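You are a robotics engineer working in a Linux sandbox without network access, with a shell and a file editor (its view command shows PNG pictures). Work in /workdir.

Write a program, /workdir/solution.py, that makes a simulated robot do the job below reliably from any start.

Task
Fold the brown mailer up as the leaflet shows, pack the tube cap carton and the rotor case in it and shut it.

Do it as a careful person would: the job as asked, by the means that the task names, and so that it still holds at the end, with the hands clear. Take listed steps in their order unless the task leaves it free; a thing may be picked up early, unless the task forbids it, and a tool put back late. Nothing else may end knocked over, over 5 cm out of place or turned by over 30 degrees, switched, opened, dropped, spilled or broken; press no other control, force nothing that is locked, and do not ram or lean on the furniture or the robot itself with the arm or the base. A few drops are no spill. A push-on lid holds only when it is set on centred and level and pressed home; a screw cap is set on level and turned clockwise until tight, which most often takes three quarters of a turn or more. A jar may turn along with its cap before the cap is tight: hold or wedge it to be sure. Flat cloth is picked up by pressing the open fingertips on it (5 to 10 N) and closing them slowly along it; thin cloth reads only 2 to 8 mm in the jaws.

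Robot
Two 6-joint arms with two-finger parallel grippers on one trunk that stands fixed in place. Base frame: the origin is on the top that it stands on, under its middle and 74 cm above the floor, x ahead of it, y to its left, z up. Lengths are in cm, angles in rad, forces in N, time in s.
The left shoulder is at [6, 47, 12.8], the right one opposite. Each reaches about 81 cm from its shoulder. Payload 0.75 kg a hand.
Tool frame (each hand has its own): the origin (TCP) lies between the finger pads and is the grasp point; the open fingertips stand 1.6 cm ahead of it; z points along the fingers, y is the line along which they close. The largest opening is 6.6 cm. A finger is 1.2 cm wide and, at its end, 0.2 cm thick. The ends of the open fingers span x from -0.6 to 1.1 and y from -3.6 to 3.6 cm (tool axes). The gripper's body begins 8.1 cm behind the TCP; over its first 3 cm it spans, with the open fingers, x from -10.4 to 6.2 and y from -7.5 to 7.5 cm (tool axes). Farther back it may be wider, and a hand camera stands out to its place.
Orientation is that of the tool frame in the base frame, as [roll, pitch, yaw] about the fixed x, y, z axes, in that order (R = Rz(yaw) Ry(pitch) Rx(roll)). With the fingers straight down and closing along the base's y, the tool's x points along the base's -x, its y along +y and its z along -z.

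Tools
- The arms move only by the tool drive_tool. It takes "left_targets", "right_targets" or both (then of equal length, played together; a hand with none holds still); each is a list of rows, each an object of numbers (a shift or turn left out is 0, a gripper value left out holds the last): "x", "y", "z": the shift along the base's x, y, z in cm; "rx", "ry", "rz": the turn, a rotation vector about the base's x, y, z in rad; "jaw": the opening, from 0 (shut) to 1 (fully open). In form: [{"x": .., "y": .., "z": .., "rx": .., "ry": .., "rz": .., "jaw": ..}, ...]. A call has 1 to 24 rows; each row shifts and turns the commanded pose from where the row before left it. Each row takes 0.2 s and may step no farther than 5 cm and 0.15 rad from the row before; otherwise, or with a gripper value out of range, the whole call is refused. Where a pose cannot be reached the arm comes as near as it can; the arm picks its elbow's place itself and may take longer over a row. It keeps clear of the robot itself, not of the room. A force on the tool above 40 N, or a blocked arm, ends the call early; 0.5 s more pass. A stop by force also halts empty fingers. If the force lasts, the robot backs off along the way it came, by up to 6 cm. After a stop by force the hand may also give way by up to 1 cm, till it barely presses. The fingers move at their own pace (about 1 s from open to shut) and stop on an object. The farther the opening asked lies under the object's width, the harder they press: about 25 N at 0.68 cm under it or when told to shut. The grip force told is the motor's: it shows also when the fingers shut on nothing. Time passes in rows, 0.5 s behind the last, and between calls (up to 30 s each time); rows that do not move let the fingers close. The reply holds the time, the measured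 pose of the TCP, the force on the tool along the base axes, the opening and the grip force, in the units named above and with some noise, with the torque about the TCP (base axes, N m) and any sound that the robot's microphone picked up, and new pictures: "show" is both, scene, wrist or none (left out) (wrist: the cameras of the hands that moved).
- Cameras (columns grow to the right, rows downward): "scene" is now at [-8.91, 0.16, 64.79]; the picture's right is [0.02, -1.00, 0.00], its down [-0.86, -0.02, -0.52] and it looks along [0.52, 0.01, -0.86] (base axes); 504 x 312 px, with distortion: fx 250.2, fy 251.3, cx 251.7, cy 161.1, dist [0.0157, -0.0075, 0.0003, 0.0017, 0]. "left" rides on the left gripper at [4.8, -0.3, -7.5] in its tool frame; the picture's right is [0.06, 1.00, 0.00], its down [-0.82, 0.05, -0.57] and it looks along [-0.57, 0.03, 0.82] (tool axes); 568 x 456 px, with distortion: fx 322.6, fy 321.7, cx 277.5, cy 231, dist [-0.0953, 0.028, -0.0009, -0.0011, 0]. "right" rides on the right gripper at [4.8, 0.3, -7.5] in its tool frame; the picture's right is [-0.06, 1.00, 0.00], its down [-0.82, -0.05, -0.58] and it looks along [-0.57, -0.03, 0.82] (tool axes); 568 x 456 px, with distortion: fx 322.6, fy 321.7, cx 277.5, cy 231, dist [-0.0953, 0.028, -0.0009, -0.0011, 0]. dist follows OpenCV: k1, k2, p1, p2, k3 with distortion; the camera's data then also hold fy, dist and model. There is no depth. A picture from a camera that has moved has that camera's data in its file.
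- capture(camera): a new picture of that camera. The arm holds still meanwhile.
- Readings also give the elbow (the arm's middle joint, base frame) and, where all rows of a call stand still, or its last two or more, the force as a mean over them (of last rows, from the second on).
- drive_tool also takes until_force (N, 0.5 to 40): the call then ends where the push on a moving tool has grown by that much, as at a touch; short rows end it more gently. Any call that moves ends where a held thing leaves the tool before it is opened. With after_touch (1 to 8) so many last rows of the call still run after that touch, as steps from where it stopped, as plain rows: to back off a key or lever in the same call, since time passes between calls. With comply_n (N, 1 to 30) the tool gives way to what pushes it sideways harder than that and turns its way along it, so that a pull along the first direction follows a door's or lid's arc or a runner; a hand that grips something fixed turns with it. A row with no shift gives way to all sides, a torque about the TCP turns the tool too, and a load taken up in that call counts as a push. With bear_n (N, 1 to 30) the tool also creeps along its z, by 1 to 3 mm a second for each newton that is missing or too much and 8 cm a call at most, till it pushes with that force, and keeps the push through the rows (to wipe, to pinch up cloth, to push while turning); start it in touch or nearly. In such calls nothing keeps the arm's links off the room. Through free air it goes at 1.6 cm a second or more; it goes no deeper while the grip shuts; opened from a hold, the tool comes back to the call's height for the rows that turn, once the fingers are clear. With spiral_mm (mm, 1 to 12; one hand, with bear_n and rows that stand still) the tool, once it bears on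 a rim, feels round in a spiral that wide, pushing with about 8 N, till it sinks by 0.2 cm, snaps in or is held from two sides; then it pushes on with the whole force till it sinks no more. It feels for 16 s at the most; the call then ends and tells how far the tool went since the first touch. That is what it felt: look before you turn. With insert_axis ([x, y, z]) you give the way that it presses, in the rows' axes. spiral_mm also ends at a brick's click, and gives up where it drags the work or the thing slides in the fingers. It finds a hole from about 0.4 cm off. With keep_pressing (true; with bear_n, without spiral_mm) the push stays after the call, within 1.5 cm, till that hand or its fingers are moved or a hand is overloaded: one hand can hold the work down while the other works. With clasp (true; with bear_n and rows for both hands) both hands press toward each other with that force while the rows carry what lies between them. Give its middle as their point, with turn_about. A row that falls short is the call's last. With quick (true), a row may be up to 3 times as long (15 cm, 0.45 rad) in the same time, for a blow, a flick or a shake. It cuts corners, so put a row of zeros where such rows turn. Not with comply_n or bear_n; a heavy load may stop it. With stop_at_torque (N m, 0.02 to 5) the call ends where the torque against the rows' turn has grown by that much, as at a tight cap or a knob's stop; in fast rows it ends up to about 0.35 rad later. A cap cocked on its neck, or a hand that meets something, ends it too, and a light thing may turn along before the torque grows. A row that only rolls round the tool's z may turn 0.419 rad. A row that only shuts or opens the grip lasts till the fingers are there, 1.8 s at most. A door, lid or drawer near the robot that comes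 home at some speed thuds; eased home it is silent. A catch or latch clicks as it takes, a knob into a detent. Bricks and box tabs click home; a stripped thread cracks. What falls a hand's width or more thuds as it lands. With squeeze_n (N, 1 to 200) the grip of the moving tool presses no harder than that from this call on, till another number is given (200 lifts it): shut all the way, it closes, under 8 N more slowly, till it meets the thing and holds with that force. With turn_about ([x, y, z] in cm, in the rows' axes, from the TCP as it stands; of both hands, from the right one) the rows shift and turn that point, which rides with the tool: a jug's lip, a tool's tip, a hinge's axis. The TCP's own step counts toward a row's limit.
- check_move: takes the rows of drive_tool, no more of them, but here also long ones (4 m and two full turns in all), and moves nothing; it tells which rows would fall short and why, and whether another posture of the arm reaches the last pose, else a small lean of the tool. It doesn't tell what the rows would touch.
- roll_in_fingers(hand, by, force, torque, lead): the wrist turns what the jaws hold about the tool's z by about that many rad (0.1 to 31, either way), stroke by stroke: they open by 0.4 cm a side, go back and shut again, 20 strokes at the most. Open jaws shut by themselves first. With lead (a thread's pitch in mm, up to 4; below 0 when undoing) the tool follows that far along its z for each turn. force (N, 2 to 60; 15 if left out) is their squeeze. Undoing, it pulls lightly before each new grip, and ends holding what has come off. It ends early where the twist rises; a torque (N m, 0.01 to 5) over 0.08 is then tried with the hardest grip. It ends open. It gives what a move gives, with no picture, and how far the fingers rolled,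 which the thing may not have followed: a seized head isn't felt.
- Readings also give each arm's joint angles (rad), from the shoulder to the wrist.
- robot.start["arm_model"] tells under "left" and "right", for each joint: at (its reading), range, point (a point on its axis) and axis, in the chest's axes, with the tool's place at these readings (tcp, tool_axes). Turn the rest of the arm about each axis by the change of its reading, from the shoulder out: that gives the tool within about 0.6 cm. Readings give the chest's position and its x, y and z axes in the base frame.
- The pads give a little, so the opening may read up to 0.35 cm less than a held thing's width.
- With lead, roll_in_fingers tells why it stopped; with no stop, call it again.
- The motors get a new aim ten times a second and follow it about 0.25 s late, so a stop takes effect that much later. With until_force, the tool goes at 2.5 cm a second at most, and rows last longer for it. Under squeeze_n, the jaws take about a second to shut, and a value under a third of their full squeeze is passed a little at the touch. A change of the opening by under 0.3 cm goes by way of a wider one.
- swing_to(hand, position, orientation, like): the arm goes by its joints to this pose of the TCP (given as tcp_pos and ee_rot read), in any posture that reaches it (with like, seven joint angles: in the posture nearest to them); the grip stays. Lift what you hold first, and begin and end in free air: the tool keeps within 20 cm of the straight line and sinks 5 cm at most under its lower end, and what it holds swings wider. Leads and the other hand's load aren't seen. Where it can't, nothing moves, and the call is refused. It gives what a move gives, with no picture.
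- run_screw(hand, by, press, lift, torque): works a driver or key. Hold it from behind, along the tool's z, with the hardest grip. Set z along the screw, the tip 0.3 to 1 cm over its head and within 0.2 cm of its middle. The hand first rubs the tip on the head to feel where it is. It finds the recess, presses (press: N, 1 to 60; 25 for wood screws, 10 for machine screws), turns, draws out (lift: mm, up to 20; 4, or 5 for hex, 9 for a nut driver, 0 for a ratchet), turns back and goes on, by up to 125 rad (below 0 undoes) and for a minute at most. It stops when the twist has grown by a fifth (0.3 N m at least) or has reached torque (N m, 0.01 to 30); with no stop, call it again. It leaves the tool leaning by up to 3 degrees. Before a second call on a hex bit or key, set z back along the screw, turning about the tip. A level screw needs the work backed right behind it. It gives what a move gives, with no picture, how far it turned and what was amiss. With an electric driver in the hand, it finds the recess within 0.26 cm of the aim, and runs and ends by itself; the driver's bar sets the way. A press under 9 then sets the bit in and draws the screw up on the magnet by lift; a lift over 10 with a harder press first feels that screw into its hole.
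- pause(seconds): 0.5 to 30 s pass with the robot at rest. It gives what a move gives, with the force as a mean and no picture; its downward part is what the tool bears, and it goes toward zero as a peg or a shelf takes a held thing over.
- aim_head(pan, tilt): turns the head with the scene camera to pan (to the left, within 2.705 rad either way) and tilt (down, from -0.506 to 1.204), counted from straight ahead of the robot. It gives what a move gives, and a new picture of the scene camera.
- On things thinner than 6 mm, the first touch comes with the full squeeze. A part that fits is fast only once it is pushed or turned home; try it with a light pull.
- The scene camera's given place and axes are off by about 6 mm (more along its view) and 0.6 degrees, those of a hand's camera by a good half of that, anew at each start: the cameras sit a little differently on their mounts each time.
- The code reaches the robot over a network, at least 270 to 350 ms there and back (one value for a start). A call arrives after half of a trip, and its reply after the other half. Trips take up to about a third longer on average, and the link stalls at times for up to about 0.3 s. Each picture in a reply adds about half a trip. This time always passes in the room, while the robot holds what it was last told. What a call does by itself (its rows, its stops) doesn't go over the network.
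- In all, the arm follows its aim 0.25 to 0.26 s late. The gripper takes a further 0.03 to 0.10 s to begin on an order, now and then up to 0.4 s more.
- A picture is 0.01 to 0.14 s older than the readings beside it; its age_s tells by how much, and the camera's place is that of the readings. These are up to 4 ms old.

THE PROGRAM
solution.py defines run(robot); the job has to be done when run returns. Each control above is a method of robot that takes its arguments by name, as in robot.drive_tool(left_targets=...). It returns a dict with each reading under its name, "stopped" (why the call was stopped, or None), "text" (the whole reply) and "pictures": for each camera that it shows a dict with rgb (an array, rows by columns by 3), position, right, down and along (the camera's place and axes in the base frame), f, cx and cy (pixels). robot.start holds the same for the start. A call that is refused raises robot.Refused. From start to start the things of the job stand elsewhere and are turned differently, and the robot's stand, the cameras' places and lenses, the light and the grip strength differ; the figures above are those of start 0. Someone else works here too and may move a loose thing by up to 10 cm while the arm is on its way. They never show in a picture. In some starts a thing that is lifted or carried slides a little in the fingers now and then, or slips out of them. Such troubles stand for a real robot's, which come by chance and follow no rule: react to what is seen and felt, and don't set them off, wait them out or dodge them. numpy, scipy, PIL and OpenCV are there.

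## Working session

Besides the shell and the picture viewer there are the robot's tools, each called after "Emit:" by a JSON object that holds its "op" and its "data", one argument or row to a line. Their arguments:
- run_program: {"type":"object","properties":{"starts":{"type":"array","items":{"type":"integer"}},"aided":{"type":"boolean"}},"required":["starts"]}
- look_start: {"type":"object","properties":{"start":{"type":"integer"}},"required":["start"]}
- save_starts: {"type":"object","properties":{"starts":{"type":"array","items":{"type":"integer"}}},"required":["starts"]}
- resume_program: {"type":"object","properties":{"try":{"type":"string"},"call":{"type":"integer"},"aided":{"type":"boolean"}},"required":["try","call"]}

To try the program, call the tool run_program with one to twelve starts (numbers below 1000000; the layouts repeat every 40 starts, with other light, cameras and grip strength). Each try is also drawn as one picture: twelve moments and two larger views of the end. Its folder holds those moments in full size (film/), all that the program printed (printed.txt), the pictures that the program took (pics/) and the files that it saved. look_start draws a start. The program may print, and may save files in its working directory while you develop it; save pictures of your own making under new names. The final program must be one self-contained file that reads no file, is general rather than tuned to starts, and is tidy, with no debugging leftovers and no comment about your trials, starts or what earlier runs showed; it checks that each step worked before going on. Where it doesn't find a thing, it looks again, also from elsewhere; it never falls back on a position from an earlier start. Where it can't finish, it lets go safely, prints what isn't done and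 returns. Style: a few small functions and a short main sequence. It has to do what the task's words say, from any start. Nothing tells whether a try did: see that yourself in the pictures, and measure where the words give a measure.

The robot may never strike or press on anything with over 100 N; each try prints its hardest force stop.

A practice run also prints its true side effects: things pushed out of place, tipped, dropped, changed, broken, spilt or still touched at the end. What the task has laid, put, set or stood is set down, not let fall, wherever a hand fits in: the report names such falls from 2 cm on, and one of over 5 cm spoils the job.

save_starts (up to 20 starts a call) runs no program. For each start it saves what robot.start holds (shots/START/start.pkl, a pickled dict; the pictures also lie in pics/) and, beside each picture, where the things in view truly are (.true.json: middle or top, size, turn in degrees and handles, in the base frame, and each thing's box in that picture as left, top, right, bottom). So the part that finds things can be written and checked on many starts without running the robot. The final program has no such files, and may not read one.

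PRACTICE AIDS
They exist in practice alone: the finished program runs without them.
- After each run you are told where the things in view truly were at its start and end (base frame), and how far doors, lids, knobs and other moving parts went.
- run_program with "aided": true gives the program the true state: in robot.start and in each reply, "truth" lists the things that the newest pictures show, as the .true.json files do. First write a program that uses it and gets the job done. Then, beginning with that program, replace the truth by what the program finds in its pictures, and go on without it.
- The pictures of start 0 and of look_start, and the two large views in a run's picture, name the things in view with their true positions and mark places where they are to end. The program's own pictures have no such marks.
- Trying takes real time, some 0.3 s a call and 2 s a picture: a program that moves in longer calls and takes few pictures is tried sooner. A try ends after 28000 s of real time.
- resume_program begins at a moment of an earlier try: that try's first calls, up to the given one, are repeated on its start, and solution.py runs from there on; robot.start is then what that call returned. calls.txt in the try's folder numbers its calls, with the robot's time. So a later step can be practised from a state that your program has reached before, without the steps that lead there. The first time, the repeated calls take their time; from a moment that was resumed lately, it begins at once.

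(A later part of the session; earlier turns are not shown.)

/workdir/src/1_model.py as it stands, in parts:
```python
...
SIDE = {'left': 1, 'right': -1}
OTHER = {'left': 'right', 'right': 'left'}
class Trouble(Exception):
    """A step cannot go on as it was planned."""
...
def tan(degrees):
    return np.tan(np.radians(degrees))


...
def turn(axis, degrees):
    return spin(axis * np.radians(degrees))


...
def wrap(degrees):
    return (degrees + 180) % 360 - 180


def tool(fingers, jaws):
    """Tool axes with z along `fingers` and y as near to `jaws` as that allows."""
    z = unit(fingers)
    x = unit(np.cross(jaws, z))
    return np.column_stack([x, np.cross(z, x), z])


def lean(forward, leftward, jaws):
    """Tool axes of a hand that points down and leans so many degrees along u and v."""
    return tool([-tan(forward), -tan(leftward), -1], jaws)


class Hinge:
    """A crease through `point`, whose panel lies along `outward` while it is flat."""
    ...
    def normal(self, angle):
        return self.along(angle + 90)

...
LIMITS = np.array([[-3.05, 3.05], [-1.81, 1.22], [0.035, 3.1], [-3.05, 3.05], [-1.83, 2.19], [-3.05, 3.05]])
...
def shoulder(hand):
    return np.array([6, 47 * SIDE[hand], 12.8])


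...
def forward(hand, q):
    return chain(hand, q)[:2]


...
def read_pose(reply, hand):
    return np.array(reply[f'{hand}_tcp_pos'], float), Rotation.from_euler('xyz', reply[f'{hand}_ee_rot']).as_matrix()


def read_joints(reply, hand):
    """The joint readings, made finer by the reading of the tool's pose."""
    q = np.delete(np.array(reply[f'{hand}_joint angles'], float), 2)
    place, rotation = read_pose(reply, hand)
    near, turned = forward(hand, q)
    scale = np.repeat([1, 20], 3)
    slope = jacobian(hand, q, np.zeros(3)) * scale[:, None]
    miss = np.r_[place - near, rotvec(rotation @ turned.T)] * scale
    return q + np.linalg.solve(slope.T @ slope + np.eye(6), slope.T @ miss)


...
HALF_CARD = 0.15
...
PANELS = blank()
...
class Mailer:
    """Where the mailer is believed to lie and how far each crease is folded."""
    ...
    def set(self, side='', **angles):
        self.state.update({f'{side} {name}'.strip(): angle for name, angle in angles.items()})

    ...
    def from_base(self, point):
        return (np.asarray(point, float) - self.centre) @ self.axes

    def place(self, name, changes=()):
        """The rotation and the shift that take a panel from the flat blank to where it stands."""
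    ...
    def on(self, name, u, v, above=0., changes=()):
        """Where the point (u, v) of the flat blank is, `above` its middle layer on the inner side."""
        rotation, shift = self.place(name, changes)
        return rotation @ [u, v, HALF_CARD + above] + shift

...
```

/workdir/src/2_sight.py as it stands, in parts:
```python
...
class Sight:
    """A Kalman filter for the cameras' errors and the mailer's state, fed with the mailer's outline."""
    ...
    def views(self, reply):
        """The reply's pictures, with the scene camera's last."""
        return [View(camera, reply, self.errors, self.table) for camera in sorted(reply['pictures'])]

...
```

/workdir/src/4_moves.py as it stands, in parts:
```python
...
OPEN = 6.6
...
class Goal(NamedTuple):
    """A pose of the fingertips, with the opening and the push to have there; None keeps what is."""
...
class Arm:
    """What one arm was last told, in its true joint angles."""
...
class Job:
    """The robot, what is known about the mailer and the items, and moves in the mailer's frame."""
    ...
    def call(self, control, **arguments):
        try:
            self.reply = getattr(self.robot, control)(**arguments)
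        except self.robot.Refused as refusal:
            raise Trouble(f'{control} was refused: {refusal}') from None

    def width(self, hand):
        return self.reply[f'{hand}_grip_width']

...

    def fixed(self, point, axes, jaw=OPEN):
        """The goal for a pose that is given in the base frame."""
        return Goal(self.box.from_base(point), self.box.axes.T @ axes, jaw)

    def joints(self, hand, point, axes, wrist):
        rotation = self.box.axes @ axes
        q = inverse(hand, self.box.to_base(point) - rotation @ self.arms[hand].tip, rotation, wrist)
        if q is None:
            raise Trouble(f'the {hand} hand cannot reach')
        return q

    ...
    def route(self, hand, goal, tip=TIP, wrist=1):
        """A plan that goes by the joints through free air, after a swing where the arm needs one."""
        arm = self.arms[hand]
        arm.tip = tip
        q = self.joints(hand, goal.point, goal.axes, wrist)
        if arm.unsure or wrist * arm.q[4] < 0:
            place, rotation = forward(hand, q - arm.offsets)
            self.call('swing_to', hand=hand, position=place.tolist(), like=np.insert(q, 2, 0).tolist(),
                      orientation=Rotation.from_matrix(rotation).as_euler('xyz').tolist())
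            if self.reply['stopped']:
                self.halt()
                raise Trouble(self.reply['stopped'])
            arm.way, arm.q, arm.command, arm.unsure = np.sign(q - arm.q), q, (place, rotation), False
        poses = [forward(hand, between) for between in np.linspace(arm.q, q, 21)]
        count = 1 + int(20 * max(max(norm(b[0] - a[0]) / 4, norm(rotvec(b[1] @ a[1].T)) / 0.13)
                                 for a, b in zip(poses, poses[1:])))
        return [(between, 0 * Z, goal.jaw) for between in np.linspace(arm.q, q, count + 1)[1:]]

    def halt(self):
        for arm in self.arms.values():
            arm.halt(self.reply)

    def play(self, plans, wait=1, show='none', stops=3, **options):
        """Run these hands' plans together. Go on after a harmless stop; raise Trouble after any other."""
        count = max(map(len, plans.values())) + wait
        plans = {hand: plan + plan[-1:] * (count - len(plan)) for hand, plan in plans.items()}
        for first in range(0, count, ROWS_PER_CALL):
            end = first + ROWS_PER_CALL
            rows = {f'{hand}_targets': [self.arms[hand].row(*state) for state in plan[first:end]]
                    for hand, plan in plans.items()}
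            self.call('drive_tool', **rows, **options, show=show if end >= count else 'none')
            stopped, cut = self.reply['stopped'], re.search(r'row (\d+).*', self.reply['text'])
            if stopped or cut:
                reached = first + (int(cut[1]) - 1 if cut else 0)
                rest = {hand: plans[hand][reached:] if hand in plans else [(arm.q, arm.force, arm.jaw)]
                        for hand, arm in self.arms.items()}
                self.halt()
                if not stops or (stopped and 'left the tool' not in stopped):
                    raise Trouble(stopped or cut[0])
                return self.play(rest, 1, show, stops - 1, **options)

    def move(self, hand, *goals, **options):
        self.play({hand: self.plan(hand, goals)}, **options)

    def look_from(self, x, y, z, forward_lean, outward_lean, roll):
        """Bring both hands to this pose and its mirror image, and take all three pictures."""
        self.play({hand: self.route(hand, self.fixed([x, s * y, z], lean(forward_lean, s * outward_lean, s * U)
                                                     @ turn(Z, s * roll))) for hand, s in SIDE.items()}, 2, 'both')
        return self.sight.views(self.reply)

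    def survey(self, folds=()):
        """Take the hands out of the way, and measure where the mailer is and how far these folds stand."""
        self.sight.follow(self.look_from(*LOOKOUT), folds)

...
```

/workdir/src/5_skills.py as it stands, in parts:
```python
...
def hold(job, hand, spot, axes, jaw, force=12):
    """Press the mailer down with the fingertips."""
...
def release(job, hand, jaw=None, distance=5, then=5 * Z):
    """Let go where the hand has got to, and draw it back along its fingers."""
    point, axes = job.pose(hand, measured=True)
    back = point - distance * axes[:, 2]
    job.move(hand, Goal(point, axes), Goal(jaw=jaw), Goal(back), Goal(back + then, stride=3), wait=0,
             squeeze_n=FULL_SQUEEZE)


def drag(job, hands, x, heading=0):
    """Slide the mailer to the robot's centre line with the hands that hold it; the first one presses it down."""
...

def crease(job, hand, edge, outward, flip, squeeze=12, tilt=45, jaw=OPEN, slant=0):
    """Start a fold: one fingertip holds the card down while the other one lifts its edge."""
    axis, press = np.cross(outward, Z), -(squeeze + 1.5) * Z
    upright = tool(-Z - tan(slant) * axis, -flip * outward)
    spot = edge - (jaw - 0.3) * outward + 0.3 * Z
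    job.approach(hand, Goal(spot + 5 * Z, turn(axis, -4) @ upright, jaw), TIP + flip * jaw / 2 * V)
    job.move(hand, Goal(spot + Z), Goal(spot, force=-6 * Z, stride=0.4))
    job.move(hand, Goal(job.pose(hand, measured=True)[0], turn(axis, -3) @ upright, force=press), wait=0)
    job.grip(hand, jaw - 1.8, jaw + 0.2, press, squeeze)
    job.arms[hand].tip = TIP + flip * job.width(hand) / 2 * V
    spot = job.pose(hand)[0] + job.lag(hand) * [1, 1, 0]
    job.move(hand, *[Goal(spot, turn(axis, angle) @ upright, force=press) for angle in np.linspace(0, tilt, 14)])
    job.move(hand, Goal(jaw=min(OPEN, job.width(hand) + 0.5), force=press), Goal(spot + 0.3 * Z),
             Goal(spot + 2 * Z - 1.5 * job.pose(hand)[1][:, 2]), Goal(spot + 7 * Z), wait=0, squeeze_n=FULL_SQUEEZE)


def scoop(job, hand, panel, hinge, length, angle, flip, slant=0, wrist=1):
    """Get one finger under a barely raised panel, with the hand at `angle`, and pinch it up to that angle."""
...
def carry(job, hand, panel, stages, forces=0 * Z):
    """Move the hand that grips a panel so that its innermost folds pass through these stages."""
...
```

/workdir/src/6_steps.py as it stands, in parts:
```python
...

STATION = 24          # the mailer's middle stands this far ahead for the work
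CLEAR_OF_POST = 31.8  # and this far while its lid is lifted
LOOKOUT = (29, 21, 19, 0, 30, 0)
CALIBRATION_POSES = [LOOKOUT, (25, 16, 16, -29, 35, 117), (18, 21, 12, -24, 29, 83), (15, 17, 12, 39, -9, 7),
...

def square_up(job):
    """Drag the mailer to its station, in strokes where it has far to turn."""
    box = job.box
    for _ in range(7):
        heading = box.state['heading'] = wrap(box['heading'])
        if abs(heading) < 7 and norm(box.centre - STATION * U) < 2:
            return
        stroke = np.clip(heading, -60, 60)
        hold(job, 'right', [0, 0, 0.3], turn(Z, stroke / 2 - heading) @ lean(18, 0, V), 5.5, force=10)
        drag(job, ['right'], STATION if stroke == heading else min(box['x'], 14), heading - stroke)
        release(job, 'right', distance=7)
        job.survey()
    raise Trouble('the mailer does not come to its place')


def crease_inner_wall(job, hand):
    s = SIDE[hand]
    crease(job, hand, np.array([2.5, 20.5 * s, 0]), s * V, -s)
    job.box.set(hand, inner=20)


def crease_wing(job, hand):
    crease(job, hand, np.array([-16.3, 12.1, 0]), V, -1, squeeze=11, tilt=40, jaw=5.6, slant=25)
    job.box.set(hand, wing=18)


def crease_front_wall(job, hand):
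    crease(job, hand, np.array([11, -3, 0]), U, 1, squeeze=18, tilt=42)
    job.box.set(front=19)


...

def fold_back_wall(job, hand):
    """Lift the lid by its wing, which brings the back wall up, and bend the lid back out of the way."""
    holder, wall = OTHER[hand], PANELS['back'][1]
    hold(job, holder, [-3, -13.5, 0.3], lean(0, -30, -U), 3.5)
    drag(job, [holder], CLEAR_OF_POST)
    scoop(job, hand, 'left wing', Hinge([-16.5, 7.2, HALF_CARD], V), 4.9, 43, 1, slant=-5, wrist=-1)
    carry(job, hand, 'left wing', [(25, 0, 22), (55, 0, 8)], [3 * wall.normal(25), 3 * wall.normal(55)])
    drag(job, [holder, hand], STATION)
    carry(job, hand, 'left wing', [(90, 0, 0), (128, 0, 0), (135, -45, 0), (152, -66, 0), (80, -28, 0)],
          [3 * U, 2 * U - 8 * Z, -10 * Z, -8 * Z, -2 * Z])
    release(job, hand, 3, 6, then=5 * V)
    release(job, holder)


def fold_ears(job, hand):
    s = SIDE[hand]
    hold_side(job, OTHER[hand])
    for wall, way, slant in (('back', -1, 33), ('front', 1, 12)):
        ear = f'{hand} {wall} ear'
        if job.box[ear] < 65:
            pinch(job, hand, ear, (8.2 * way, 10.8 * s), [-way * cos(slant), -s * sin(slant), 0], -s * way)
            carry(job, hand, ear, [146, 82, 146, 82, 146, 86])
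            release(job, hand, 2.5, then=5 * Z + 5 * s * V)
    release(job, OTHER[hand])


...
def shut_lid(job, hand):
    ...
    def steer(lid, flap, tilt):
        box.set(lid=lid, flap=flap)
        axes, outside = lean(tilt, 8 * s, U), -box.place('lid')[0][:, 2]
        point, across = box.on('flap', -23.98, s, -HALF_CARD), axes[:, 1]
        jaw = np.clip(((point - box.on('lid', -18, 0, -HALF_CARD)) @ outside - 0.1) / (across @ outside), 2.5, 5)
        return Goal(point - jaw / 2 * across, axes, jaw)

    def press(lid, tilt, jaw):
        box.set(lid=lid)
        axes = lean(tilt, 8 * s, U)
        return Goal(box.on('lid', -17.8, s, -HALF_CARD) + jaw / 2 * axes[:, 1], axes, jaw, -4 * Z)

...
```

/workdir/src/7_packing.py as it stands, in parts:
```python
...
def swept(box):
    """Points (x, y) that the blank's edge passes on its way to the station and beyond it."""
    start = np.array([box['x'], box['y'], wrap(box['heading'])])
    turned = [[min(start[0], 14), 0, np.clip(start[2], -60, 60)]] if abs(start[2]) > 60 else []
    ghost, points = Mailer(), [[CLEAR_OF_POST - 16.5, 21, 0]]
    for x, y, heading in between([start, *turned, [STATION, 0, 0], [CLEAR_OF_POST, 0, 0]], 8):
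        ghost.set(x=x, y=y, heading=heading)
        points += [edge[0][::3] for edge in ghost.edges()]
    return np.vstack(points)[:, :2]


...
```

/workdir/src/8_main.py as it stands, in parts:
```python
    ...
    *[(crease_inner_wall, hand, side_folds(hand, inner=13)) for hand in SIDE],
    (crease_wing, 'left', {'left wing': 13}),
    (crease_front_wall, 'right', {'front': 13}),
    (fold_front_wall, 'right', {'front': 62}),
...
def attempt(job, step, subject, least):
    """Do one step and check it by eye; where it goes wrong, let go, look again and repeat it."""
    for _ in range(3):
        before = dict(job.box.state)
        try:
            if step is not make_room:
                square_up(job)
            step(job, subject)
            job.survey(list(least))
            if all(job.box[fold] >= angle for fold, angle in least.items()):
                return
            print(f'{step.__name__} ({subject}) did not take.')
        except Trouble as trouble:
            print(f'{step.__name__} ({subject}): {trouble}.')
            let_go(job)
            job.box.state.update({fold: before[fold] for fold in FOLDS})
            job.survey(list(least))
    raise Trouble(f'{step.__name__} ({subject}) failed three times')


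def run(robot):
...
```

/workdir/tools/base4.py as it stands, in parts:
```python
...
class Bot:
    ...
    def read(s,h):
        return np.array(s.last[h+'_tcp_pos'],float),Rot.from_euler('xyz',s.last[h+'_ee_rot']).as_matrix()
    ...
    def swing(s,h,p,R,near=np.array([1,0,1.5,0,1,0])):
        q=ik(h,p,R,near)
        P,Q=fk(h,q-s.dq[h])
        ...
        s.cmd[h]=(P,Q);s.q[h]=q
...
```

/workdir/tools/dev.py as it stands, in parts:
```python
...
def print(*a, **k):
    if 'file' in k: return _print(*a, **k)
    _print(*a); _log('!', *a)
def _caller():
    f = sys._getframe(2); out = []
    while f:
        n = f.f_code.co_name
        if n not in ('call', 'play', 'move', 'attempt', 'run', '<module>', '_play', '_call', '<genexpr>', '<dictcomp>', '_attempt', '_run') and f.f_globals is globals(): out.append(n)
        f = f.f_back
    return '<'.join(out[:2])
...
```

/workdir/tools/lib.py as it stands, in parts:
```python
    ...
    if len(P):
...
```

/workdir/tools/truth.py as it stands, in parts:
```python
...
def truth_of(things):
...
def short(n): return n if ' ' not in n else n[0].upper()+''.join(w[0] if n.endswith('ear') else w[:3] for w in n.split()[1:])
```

```bash
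cd /workdir && cat > tools/dry.py <<'E'
"""kinematic dry run of src/*: dry.py [layout] [-v] [dx,dy,dheading offset from the station]"""
exec(open('/workdir/tools/lib.py').read())
from scipy.spatial import cKDTree
def hand_points(w):
    g=lambda x,y,z,n:np.stack(np.meshgrid(*[np.linspace(a,b,k) for (a,b),k in zip((x,y,z),n)]),-1).reshape(-1,3)
    f=np.array([(x*(.6+.29*d),s*(w/2+y*(.2+.36*d)),1.6-d) for d in np.arange(0,7.7,.5) for x in (-1,0,1) for y in (0,1) for s in (-1,1)])
    body=np.vstack([g((-3,3),(-7.5,7.5),(-11.1,-8.1),(5,11,3)),g((3,6.2),(-2.2,2.2),(-10.5,-7.5),(3,4,3)),g((-12,-3),(-2.5,2.5),(-15,-10),(7,4,4)),g((-3,3),(-3,3),(-22,-11),(3,3,6))])
    return f,body
def panel_dist(box,name,X):
    R,t=box.place(name);L=(box.from_base(X)-t)@R;a=PANELS[name][2];d=np.roll(a,-1,0)-a
    r=L[:,None,:2]-a;k=np.clip((r*d).sum(-1)/(d*d).sum(-1),0,1);e=norm(r-k[...,None]*d,axis=-1).min(1)
    ins=(((a[:,1]>L[:,1,None])!=(a[:,1]+d[:,1]>L[:,1,None]))&(r[...,0]<d[:,0]*r[...,1]/(d[:,1]+1e-12))).sum(1)%2==1
    return np.hypot(np.where(ins,0,e),L[:,2]-.15)-.15
args=[a for a in sys.argv[1:] if a[0]!='-' or ',' in a];FAST='-f' in sys.argv
class Stub:
    class Refused(Exception): pass
    def __init__(s,start): s.start=start;s.t=0;s.calls=0;s.q={h:read_joints(start,h) for h in SIDE};s.w=dict.fromkeys(SIDE,6.6)
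    def reply(s):
        r=dict(s.start);r.update(t=s.t,stopped=None,text='heard: click',pictures={});s.calls+=1
        for h,q in s.q.items():
            p,R=forward(h,q);r[h+'_tcp_pos']=p;r[h+'_ee_rot']=Rotation.from_matrix(R).as_euler('xyz');r[h+'_joint angles']=np.insert(q,2,0);r[h+'_grip_width']=max(s.w[h],HELD[h])
        return r
    def aim_head(s,**k): return s.reply()
    def swing_to(s,hand,position,orientation,like):
        q=np.delete(like,2);check({hand:[(x,0,s.w[hand]) for x in np.linspace(s.q[hand],q,20)]},'swing');s.q[hand]=q;s.t+=3;return s.reply()
    def drive_tool(s,**kw):
        for h in SIDE:
            if h+'_targets' in kw: n=len(kw[h+'_targets']);s.q[h]=JOB.arms[h].q;s.w[h]=JOB.arms[h].jaw
        s.t+=.2*n+.9;return s.reply()
HELD=dict.fromkeys(SIDE,.25);PREV={}
def pts(h,q,w):
    p,R=forward(h,q);return [x@R.T+p for x in hand_points(max(w,HELD[h]))]
def check(plans,tag=''):
    global PREV
    A0,A1=PREV or dict(JOB.box.state),dict(JOB.box.state);PREV=A1;g=Mailer();names=[];f=sys._getframe(1)
    while f:
        if f.f_code.co_name not in ('play','move','play2','attempt','run','<module>','call','swing_to','route','<dictcomp>','<genexpr>','grip2','one'): names.append(f'{f.f_code.co_name}:{f.f_lineno}')
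        f=f.f_back
    for h,P in plans.items():
        m={};o=OTHER[h]
        for i,(q,F,w) in enumerate(P):
            k=(i+1)/len(P);g.state={n:A0[n]+(A1[n]-A0[n])*k for n in A1};fi,body=pts(h,q,w);W=np.vstack([fi,body])
            c={'table':body[:,2].min(),'post':np.hypot(*W.T[:2]).min()-4.5,'base':norm(W[:,:2]-shoulder(h)[:2],axis=1).min()-6,'q5':abs(q[4])*3+9*(tag=='swing'),'lim':10*min((q-LIMITS[:,0]).min(),(LIMITS[:,1]-q).min())}
            if not FAST:
                qo,_,wo=plans[o][min(i,len(plans[o])-1)] if o in plans else (stub.q[o],0,stub.w[o])
                c['hand']=cKDTree(np.vstack(pts(o,qo,wo))).query(W)[0].min()-.5
                for n in PANELS:
                    if g.on(n,*PANELS[n][2].mean(0))[2]>.5:
                        c['B:'+short(n)]=panel_dist(g,n,body).min()
                        if tag or names[0][:4] in ('appr','look','carr') and 'carry:' not in names[0]: c['f:'+short(n)]=panel_dist(g,n,fi).min()
            for n,x in c.items(): m[n]=min(m.get(n,99),x)
        bad={n:round(float(x),1) for n,x in m.items() if x<1}
        if bad or '-v' in sys.argv: print(f'{stub.t:.0f}',tag,'<'.join(names[:3]),h[0],str(bad).replace("'",''))
play1=Job.play
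def play2(job,plans,*a,**k): check(plans);return play1(job,plans,*a,**k)
Job.play=play2
def grip2(job,hand,least=.1,most=.7,*a,**k):
    job.move(hand,Goal(jaw=0),wait=3);HELD[hand]=most-.45;job.reply=stub.reply()
Job.grip=grip2
row1=Arm.row
def row2(arm,q,F,jaw):
    if jaw>HELD[arm.hand]: HELD[arm.hand]=.25
    return row1(arm,q,F,jaw)
Arm.row=row2
Sight.views=lambda s,r:[None]
Sight.follow=Sight.glance=lambda *a:None
def cal(s,shots): list(shots);s.errors=np.zeros(30);JOB.box.set(x=T['x'],y=T['y'],heading=T['heading']);return True
Sight.calibrate=cal
def spot_item(v,name,near=None): return 1,(np.array([*T[name][:2],0,T[name][3]]) if near is None else near)
put1=put
def put(job,hand,name,place,*a,**k):
    print('   put',name,T[name][:2],'->',place[:2]) if name not in job.packed and place[2]==0 else None
    T[name]=(*place[:3],place[3]);return put1(job,hand,name,place,*a,**k)
init1=Job.__init__
def init2(job,r):
    global JOB;JOB=job;init1(job,r)
Job.__init__=init2
attempt1=attempt
def attempt(job,step,subject,least):
    if '-q' not in sys.argv: print('==',step.__name__,subject,f'{stub.t:.0f}s',stub.calls)
    if len(args)>1 and step is not make_room:
        globals()['square_up']=lambda j:None;job.box.set(**dict(zip(('x','y','heading'),np.array([STATION,0,0])+eval(args[1]))))
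    if '-s' in sys.argv and step is crease_wing: raise SystemExit
    attempt1(job,step,subject,least)
for L in (eval(f'[{args[0]}]') if args else [37]):
    start=pickle.load(open(f'/workdir/shots/{L}/start.pkl','rb'));T={}
    for c in ('left','right','scene'): T.update(truth_of(json.load(open(f'/workdir/shots/{L}/pics/000_{c}.true.json'))['things']))
    stub=Stub(start);PREV={};print('layout',L)
    try: run(stub)
    except SystemExit: pass
    if '-q' not in sys.argv: print(f'{stub.t:.0f}s',stub.calls,'calls')
E
time python3 tools/dry.py 37 2>&1 | cut -c1-200
```

```text
layout 37
== make_room carton 41s 12
== make_room case 44s 14
== crease_inner_wall left 47s 16
== crease_inner_wall right 87s 30
== crease_wing left 109s 38
== crease_front_wall right 132s 46
== fold_front_wall right 151s 54
== fold_back_wall left 180s 64
192  approach:157<scoop:82<fold_back_wall:69 l {q5: 0.8}
193  scoop:84<fold_back_wall:69 l {q5: 0.9}
196  scoop:85<fold_back_wall:69 l {q5: 0.9}
198  scoop:87<fold_back_wall:69 l {q5: 0.9}
209  carry:114<fold_back_wall:72 l {B:Linn: 0.6}
218  release:22<fold_back_wall:74 l {base: -2.6, lim: 0.2}
223 swing look_from:147<survey:153 l {base: -2.6, lim: 0.2}
== fold_ears left 229s 83
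236  pinch:97<fold_ears:84 l {q5: 0.5}
238  pinch:98<fold_ears:84 l {q5: 0.5}
239  carry:114<fold_ears:85 l {q5: 0.7, hand: 0.2, B:lid: 0.4}
== fold_ears right 297s 105
304  pinch:97<fold_ears:84 r {q5: 0.5}
306  pinch:98<fold_ears:84 r {q5: 0.5}
308  carry:114<fold_ears:85 r {q5: 0.7, hand: 0.2, B:lid: 0.4}
== raise_side left 365s 127
397  carry:114<raise_side:107 l {B:Linn: 0.5}
== roll_side left 413s 146
429  roll_side:165 l {B:Lwin: 0.9}
437  latch:181<roll_side:167 l {hand: 0.2}
440  release:22<latch:185<roll_side:167 l {hand: 0.3}
== raise_side right 449s 158
480  carry:114<raise_side:107 r {B:Rinn: 0.5}
== roll_side right 497s 177
510  roll_side:165 r {B:Rwin: 0.9}
== fold_flap left 530s 188
540  approach:157<pinch:96<fold_flap:190 l {q5: 1.0}
== fold_wing left 565s 204
590  fold_wing:216 l {B:Lwin: 1.0}
== fold_wing right 608s 223
610  pinch:97<hold_front:130<fold_wing:209 l {B:Lwin: 0.5}
612  pinch:98<hold_front:130<fold_wing:209 l {B:Lwin: 0.5}
614  carry:114<hold_front:131<fold_wing:209 l {B:Lwin: 0.5}
633  fold_wing:216 r {B:Rwin: 1.0}
643  release:22<fold_wing:220 l {B:Lwin: 0.5}
== pack carton 650s 242
== pack case 679s 254
== shut_lid right 706s 266
714  approach:157<shut_lid:243 r {post: 0.7, lim: 0.5}
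721  shut_lid:244 r {post: 0.9, lim: 0.4}
The mailer is folded, packed and shut.
748s 277 calls
real	0m11.835s
user	0m11.923s
sys	0m0.040s
```

```bash
cd /workdir && sed -i 's/    release(job, hand, 3, 6, then=5 \* V)/    release(job, hand, 3, 4.5, then=5 * U + 4 * Z)/' src/6_steps.py && for sl in 20 26 33; do sed -i -E "s/\(\('back', -1, [0-9]+\)/(('back', -1, $sl)/" src/6_steps.py; echo slant $sl; python3 tools/dry.py 37 2>&1 | grep -E "fold_ears:.* l |fold_back_wall:7" | cut -c1-200; done; for o in 2,2,7 -2,-2,-7 2,-2,7 -2,2,-7; do echo off $o; python3 tools/dry.py 37 $o -f -q 2>&1 | cut -c1-150; done
```

```text
slant 20
209  carry:114<fold_back_wall:72 l {B:Linn: 0.6}
234  approach:157<pinch:96<fold_ears:84 l {f:Lwin: 0.5}
236  pinch:97<fold_ears:84 l {B:Lwin: 0.6}
238  pinch:98<fold_ears:84 l {B:Lwin: 0.6}
239  carry:114<fold_ears:85 l {B:lid: -0.1, B:flap: 0.4, B:Lwin: 0.5}
slant 26
209  carry:114<fold_back_wall:72 l {B:Linn: 0.6}
236  pinch:97<fold_ears:84 l {B:Lwin: 0.7}
238  pinch:98<fold_ears:84 l {B:Lwin: 0.7}
239  carry:114<fold_ears:85 l {B:lid: -0.1, B:Lwin: 0.8}
slant 33
209  carry:114<fold_back_wall:72 l {B:Linn: 0.6}
236  pinch:97<fold_ears:84 l {q5: 0.5}
238  pinch:98<fold_ears:84 l {q5: 0.5}
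239  carry:114<fold_ears:85 l {q5: 0.7, hand: 0.2, B:lid: 0.4}
off 2,2,7
layout 37
fold_front_wall (right): the right hand cannot reach.
fold_front_wall (right): the right hand cannot reach.
fold_front_wall (right): the right hand cannot reach.
Stopped: fold_front_wall (right) failed three times. Not done: fold_front_wall (right), fold_back_wall (left), fold_ears (left), fold_ears (right), ra
off -2,-2,-7
layout 37
101  crease:61<crease_wing:48 l {post: -0.4}
105  crease:62<crease_wing:48 l {post: -0.4}
163  hold:13<fold_back_wall:67 r {q5: 0.7}
166  slide:39<drag:44<fold_back_wall:68 r {q5: 0.7}
174  approach:157<scoop:82<fold_back_wall:69 l {q5: 0.8}
175  scoop:84<fold_back_wall:69 l {q5: 0.9}
178  scoop:85<fold_back_wall:69 l {q5: 0.9}
180  scoop:87<fold_back_wall:69 l {q5: 0.9}
213  hold:13<hold_side:125<fold_ears:80 r {q5: 0.8}
218  pinch:97<fold_ears:84 l {q5: 0.7}
220  pinch:98<fold_ears:84 l {q5: 0.7}
221  carry:114<fold_ears:85 l {q5: 0.9}
272  release:22<fold_ears:87 r {q5: 0.8}
286  pinch:97<fold_ears:84 r {q5: 0.6}
288  pinch:98<fold_ears:84 r {q5: 0.6}
290  carry:114<fold_ears:85 r {q5: 0.5}
350  hold:13<hold_side:125<raise_side:94 r {q5: 0.8}
388  release:22<raise_side:110 r {q5: 0.8}
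621  release:22<fold_wing:219 r {base: 0.5}
626 swing look_from:147<survey:153 r {base: 0.5}
shut_lid (right): the right hand cannot reach.
shut_lid (right): the right hand cannot reach.
shut_lid (right): the right hand cannot reach.
Stopped: shut_lid (right) failed three times. Not done: shut_lid (right)
off 2,-2,7
layout 37
173  approach:157<scoop:82<fold_back_wall:69 l {q5: 0.8}
175  scoop:84<fold_back_wall:69 l {q5: 0.9}
177  scoop:85<fold_back_wall:69 l {q5: 0.9}
179  scoop:87<fold_back_wall:69 l {q5: 0.9}
217  pinch:97<fold_ears:84 l {q5: 0.6}
219  pinch:98<fold_ears:84 l {q5: 0.6}
221  carry:114<fold_ears:85 l {q5: 0.6}
286  pinch:97<fold_ears:84 r {q5: 0.9}
287  pinch:98<fold_ears:84 r {q5: 0.9}
289  carry:114<fold_ears:85 r {lim: 0.6}
565 swing approach:157<fold_wing:215 l {post: -0.1}
608 swing approach:157<fold_wing:215 r {base: -1.1, lim: 0.4}
611  approach:157<fold_wing:215 r {base: -1.1, lim: 0.4}
613  fold_wing:216 r {base: 0.7, lim: 0.9}
The mailer is folded, packed and shut.
off -2,2,-7
layout 37
164  hold:13<fold_back_wall:67 r {q5: 0.7}
167  slide:39<drag:44<fold_back_wall:68 r {q5: 0.7}
175  approach:157<scoop:82<fold_back_wall:69 l {q5: 0.8}
176  scoop:84<fold_back_wall:69 l {q5: 0.9}
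178  scoop:85<fold_back_wall:69 l {q5: 0.9}
180  scoop:87<fold_back_wall:69 l {q5: 0.9}
214  hold:13<hold_side:125<fold_ears:80 r {q5: 0.9}
219  pinch:97<fold_ears:84 l {q5: 0.7}
220  pinch:98<fold_ears:84 l {q5: 0.7}
222  carry:114<fold_ears:85 l {q5: 1.0}
273  release:22<fold_ears:87 r {q5: 0.9}
287  pinch:97<fold_ears:84 r {q5: 0.7}
289  pinch:98<fold_ears:84 r {q5: 0.7}
291  carry:114<fold_ears:85 r {q5: 0.6}
351  hold:13<hold_side:125<raise_side:94 r {q5: 0.9}
389  release:22<raise_side:110 r {q5: 0.9}
455  raise_side:102 r {q5: 0.9}
458  raise_side:103 r {q5: 0.9}
460  raise_side:105 r {q5: 0.9}
462  carry:114<raise_side:107 r {q5: 0.9}
520 swing approach:157<pinch:96<fold_flap:190 l {base: 0.3}
523  approach:157<pinch:96<fold_flap:190 l {base: 0.3}
567 swing approach:157<fold_wing:215 l {base: -1.3, lim: 0.7}
570  approach:157<fold_wing:215 l {base: -1.3, lim: 0.7}
572  fold_wing:216 l {base: -0.1}
579  release:22<fold_wing:219 l {base: -0.2}
584 swing look_from:147<survey:153 l {base: -0.2}
597  approach:157<pinch:96<fold_wing:211 r {post: -0.9}
600  pinch:97<fold_wing:211 r {post: -1.3}
602  pinch:98<fold_wing:211 r {post: -1.3}
604  carry:114<fold_wing:212 r {post: -1.2}
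608  release:22<fold_wing:213 r {post: -0.9}
611 swing approach:157<fold_wing:215 r {post: 0.7}
shut_lid (right): the right hand cannot reach.
shut_lid (right): the right hand cannot reach.
shut_lid (right): the right hand cannot reach.
Stopped: shut_lid (right) failed three times. Not done: shut_lid (right)
```

```bash
cd /workdir && python3 - <<'E'
import re
def sub(p,a,b):
    s=open(p).read();assert a in s,(p,a);open(p,'w').write(s.replace(a,b))
def cut(p,a,b,new):
    s=open(p).read();i=s.index(a);j=s.index(b,i);open(p,'w').write(s[:i]+new+s[j:])
p='src/4_moves.py'
cut(p,"        q = self.joints(hand, goal.point, goal.axes, wrist)\n        if arm.unsure","        poses = [forward","""        q = self.joints(hand, goal.point, goal.axes, wrist)
        if arm.unsure or wrist * arm.q[4] < 0:
            self.swing(hand, self.joints(hand, np.maximum(goal.point, [-np.inf, -np.inf, 10]), goal.axes, wrist))
""")
sub(p,"    def halt(self):\n","""    def swing(self, hand, q):
        arm = self.arms[hand]
        place, rotation = forward(hand, q - arm.offsets)
        self.call('swing_to', hand=hand, position=place.tolist(), like=np.insert(q, 2, 0).tolist(),
                  orientation=Rotation.from_matrix(rotation).as_euler('xyz').tolist())
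        if self.reply['stopped']:
            self.halt()
            raise Trouble(self.reply['stopped'])
        arm.way, arm.q, arm.command, arm.unsure = np.sign(q - arm.q), q, (place, rotation), False

    def halt(self):
""")
cut(p,"    def look_from(","    def survey(",'''    def to_post(self, hand, x, y, z, forward_lean, outward_lean, roll):
        """The route to a pose for looking, which is given for the left hand and mirrored for the right."""
        s = SIDE[hand]
        axes = lean(forward_lean, s * outward_lean, s * U) @ turn(Z, s * roll)
        return self.route(hand, self.fixed([x, s * y, z], axes))

    def look_from(self, *pose):
        self.play({hand: self.to_post(hand, *pose) for hand in SIDE}, 2, 'both')
        return self.sight.views(self.reply)

''')
p='src/6_steps.py'
cut(p,"STATION = 24","LOOKOUT =","""FLAT_X, LIFTING_X, UPRIGHT_X = 22, 31.8, 25.5  # the mailer's middle before, while and after its lid is lifted
""")
cut(p,"def square_up","def crease_inner",'''def square_up(job):
    """Drag the mailer to where the work on it is within reach, in strokes if it has far to turn."""
    box = job.box
    x = UPRIGHT_X if box['back'] > 45 else FLAT_X
    for _ in range(7):
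        heading = box.state['heading'] = wrap(box['heading'])
        if abs(heading) < 6 and norm(box.centre - x * U) < 1.6:
            return
        stroke = np.clip(heading, -60, 60)
        hold(job, 'right', [-0.5, 0, 0.3], turn(Z, stroke / 2 - heading) @ lean(18, 0, V), 5.5, force=10)
        drag(job, ['right'], x if stroke == heading else min(box['x'], 14), heading - stroke)
        release(job, 'right', distance=7)
        job.survey()
    raise Trouble('the mailer does not come to its place')


''')
cut(p,"def crease_wing","def crease_front","")
cut(p,"def fold_back_wall","def fold_ears",'''def fold_back_wall(job, hand):
    """Lift the lid by its wing, which brings the back wall up, and bend the lid back out of the way."""
    holder, wall = OTHER[hand], PANELS['back'][1]
    hold(job, holder, [-2, 0, 0.3], lean(22, 0, V), OPEN)
    drag(job, [holder], LIFTING_X)
    if job.box['left wing'] < 13:
        crease(job, hand, np.array([-16.8, 12.1, 0]), V, -1, squeeze=11, tilt=42, jaw=5.6)
        job.box.set(hand, wing=18)
    scoop(job, hand, 'left wing', Hinge([-16.5, 7.2, HALF_CARD], V), 4.9, 43, 1, slant=-5, wrist=-1)
    carry(job, hand, 'left wing', [(25, 0, 22), (55, 0, 8)], [3 * wall.normal(25), 3 * wall.normal(55)])
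    drag(job, [holder, hand], UPRIGHT_X + 1.5)
    carry(job, hand, 'left wing', [(80, 0, 0), (86, 0, 0)], [3 * U, 4 * U - 10 * Z])
    release(job, holder, distance=7, then=6 * U + 3 * Z)
    job.play({holder: job.to_post(holder, *LOOKOUT)}, 0)
    carry(job, hand, 'left wing', [(128, 0, 0), (135, -45, 0), (156, -68, 0), (82, -30, 0)],
          [2 * U - 8 * Z, -12 * Z, -10 * Z, -3 * Z])
    release(job, hand, 3, 4.5, then=5 * U + 4 * Z)


''')
sub(p,"axes, outside = lean(tilt, 8 * s, U), -box","axes, outside = lean(tilt, 8 * s, U - 0.2 * s * V), -box")
sub(p,"        axes = lean(tilt, 8 * s, U)\n","        axes = lean(tilt, 8 * s, U - 0.2 * s * V)\n")
sub(p,"(('back', -1, 33)","(('back', -1, 31)")
p='src/5_skills.py'
sub(p,", jaw=OPEN, slant=0):\n    \"\"\"Start",", jaw=OPEN):\n    \"\"\"Start")
sub(p,"tool(-Z - tan(slant) * axis, -flip * outward)","tool(-Z, -flip * outward)")
p='src/7_packing.py'
sub(p,"CLEAR_OF_POST","LIFTING_X");sub(p,"STATION","FLAT_X")
sub('src/8_main.py',"    (crease_wing, 'left', {'left wing': 13}),\n","")
p='tools/dry.py'
sub(p,"np.array([STATION,0,0])","np.array([UPRIGHT_X if job.box['back']>45 else FLAT_X,0,0])");sub(p,"step is crease_wing","step is crease_front_wall")
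sub(p,"    for h,P in plans.items():\n        m={}","    if len(plans)==1 and A0!=A1 and not FAST:\n        o=OTHER[list(plans)[0]];plans={**plans,o:[(stub.q[o],0,stub.w[o])]*len(plans[OTHER[o]])}\n    for h,P in plans.items():\n        m={}")
sub(p,"abs(q[4])*3+","abs(q[4])*4.5+")
E
python3 tools/dry.py 37 -q 2>&1 | cut -c1-170; for o in 1.2,1.2,6 -1.2,-1.2,-6 1.2,-1.2,6 -1.2,1.2,-6; do echo off $o; python3 tools/dry.py 37 $o -f -q 2>&1 | cut -c1-150; done
```

```text
layout 37
178  crease:61<fold_back_wall:65 l {hand: -0.3}
183  crease:62<fold_back_wall:65 l {hand: -0.3}
185 swing swing:116<approach:165<scoop:82 l {hand: -0.3}
185 swing swing:116<approach:165<scoop:82 r {hand: -0.3}
205  carry:114<fold_back_wall:70 r {B:lid: 0.9}
fold_back_wall (left): the right hand cannot reach.
210  release:22<let_go:30 r {B:lid: 0.9}
260  crease:61<fold_back_wall:65 l {hand: -0.3}
264  crease:62<fold_back_wall:65 l {hand: -0.3}
267 swing swing:116<approach:165<scoop:82 l {hand: -0.3}
267 swing swing:116<approach:165<scoop:82 r {hand: -0.3}
287  carry:114<fold_back_wall:70 r {B:lid: 0.9}
fold_back_wall (left): the right hand cannot reach.
292  release:22<let_go:30 r {B:lid: 0.9}
341  crease:61<fold_back_wall:65 l {hand: -0.3}
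346  crease:62<fold_back_wall:65 l {hand: -0.3}
348 swing swing:116<approach:165<scoop:82 l {hand: -0.3}
348 swing swing:116<approach:165<scoop:82 r {hand: -0.3}
368  carry:114<fold_back_wall:70 r {B:lid: 0.9}
fold_back_wall (left): the right hand cannot reach.
373  release:22<let_go:30 r {B:lid: 0.9}
Stopped: fold_back_wall (left) failed three times. Not done: fold_back_wall (left), fold_ears (left), fold_ears (right), raise_side (left), roll_side (left), raise_side (
off 1.2,1.2,6
layout 37
fold_back_wall (left): the right hand cannot reach.
fold_back_wall (left): the right hand cannot reach.
fold_back_wall (left): the right hand cannot reach.
Stopped: fold_back_wall (left) failed three times. Not done: fold_back_wall (left), fold_ears (left), fold_ears (right), raise_side (left), roll_side 
off -1.2,-1.2,-6
layout 37
fold_back_wall (left): the right hand cannot reach.
fold_back_wall (left): the right hand cannot reach.
fold_back_wall (left): the right hand cannot reach.
Stopped: fold_back_wall (left) failed three times. Not done: fold_back_wall (left), fold_ears (left), fold_ears (right), raise_side (left), roll_side 
off 1.2,-1.2,6
layout 37
fold_back_wall (left): the right hand cannot reach.
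fold_back_wall (left): the right hand cannot reach.
fold_back_wall (left): the right hand cannot reach.
Stopped: fold_back_wall (left) failed three times. Not done: fold_back_wall (left), fold_ears (left), fold_ears (right), raise_side (left), roll_side 
off -1.2,1.2,-6
layout 37
fold_back_wall (left): the right hand cannot reach.
fold_back_wall (left): the right hand cannot reach.
fold_back_wall (left): the right hand cannot reach.
Stopped: fold_back_wall (left) failed three times. Not done: fold_back_wall (left), fold_ears (left), fold_ears (right), raise_side (left), roll_side 
```

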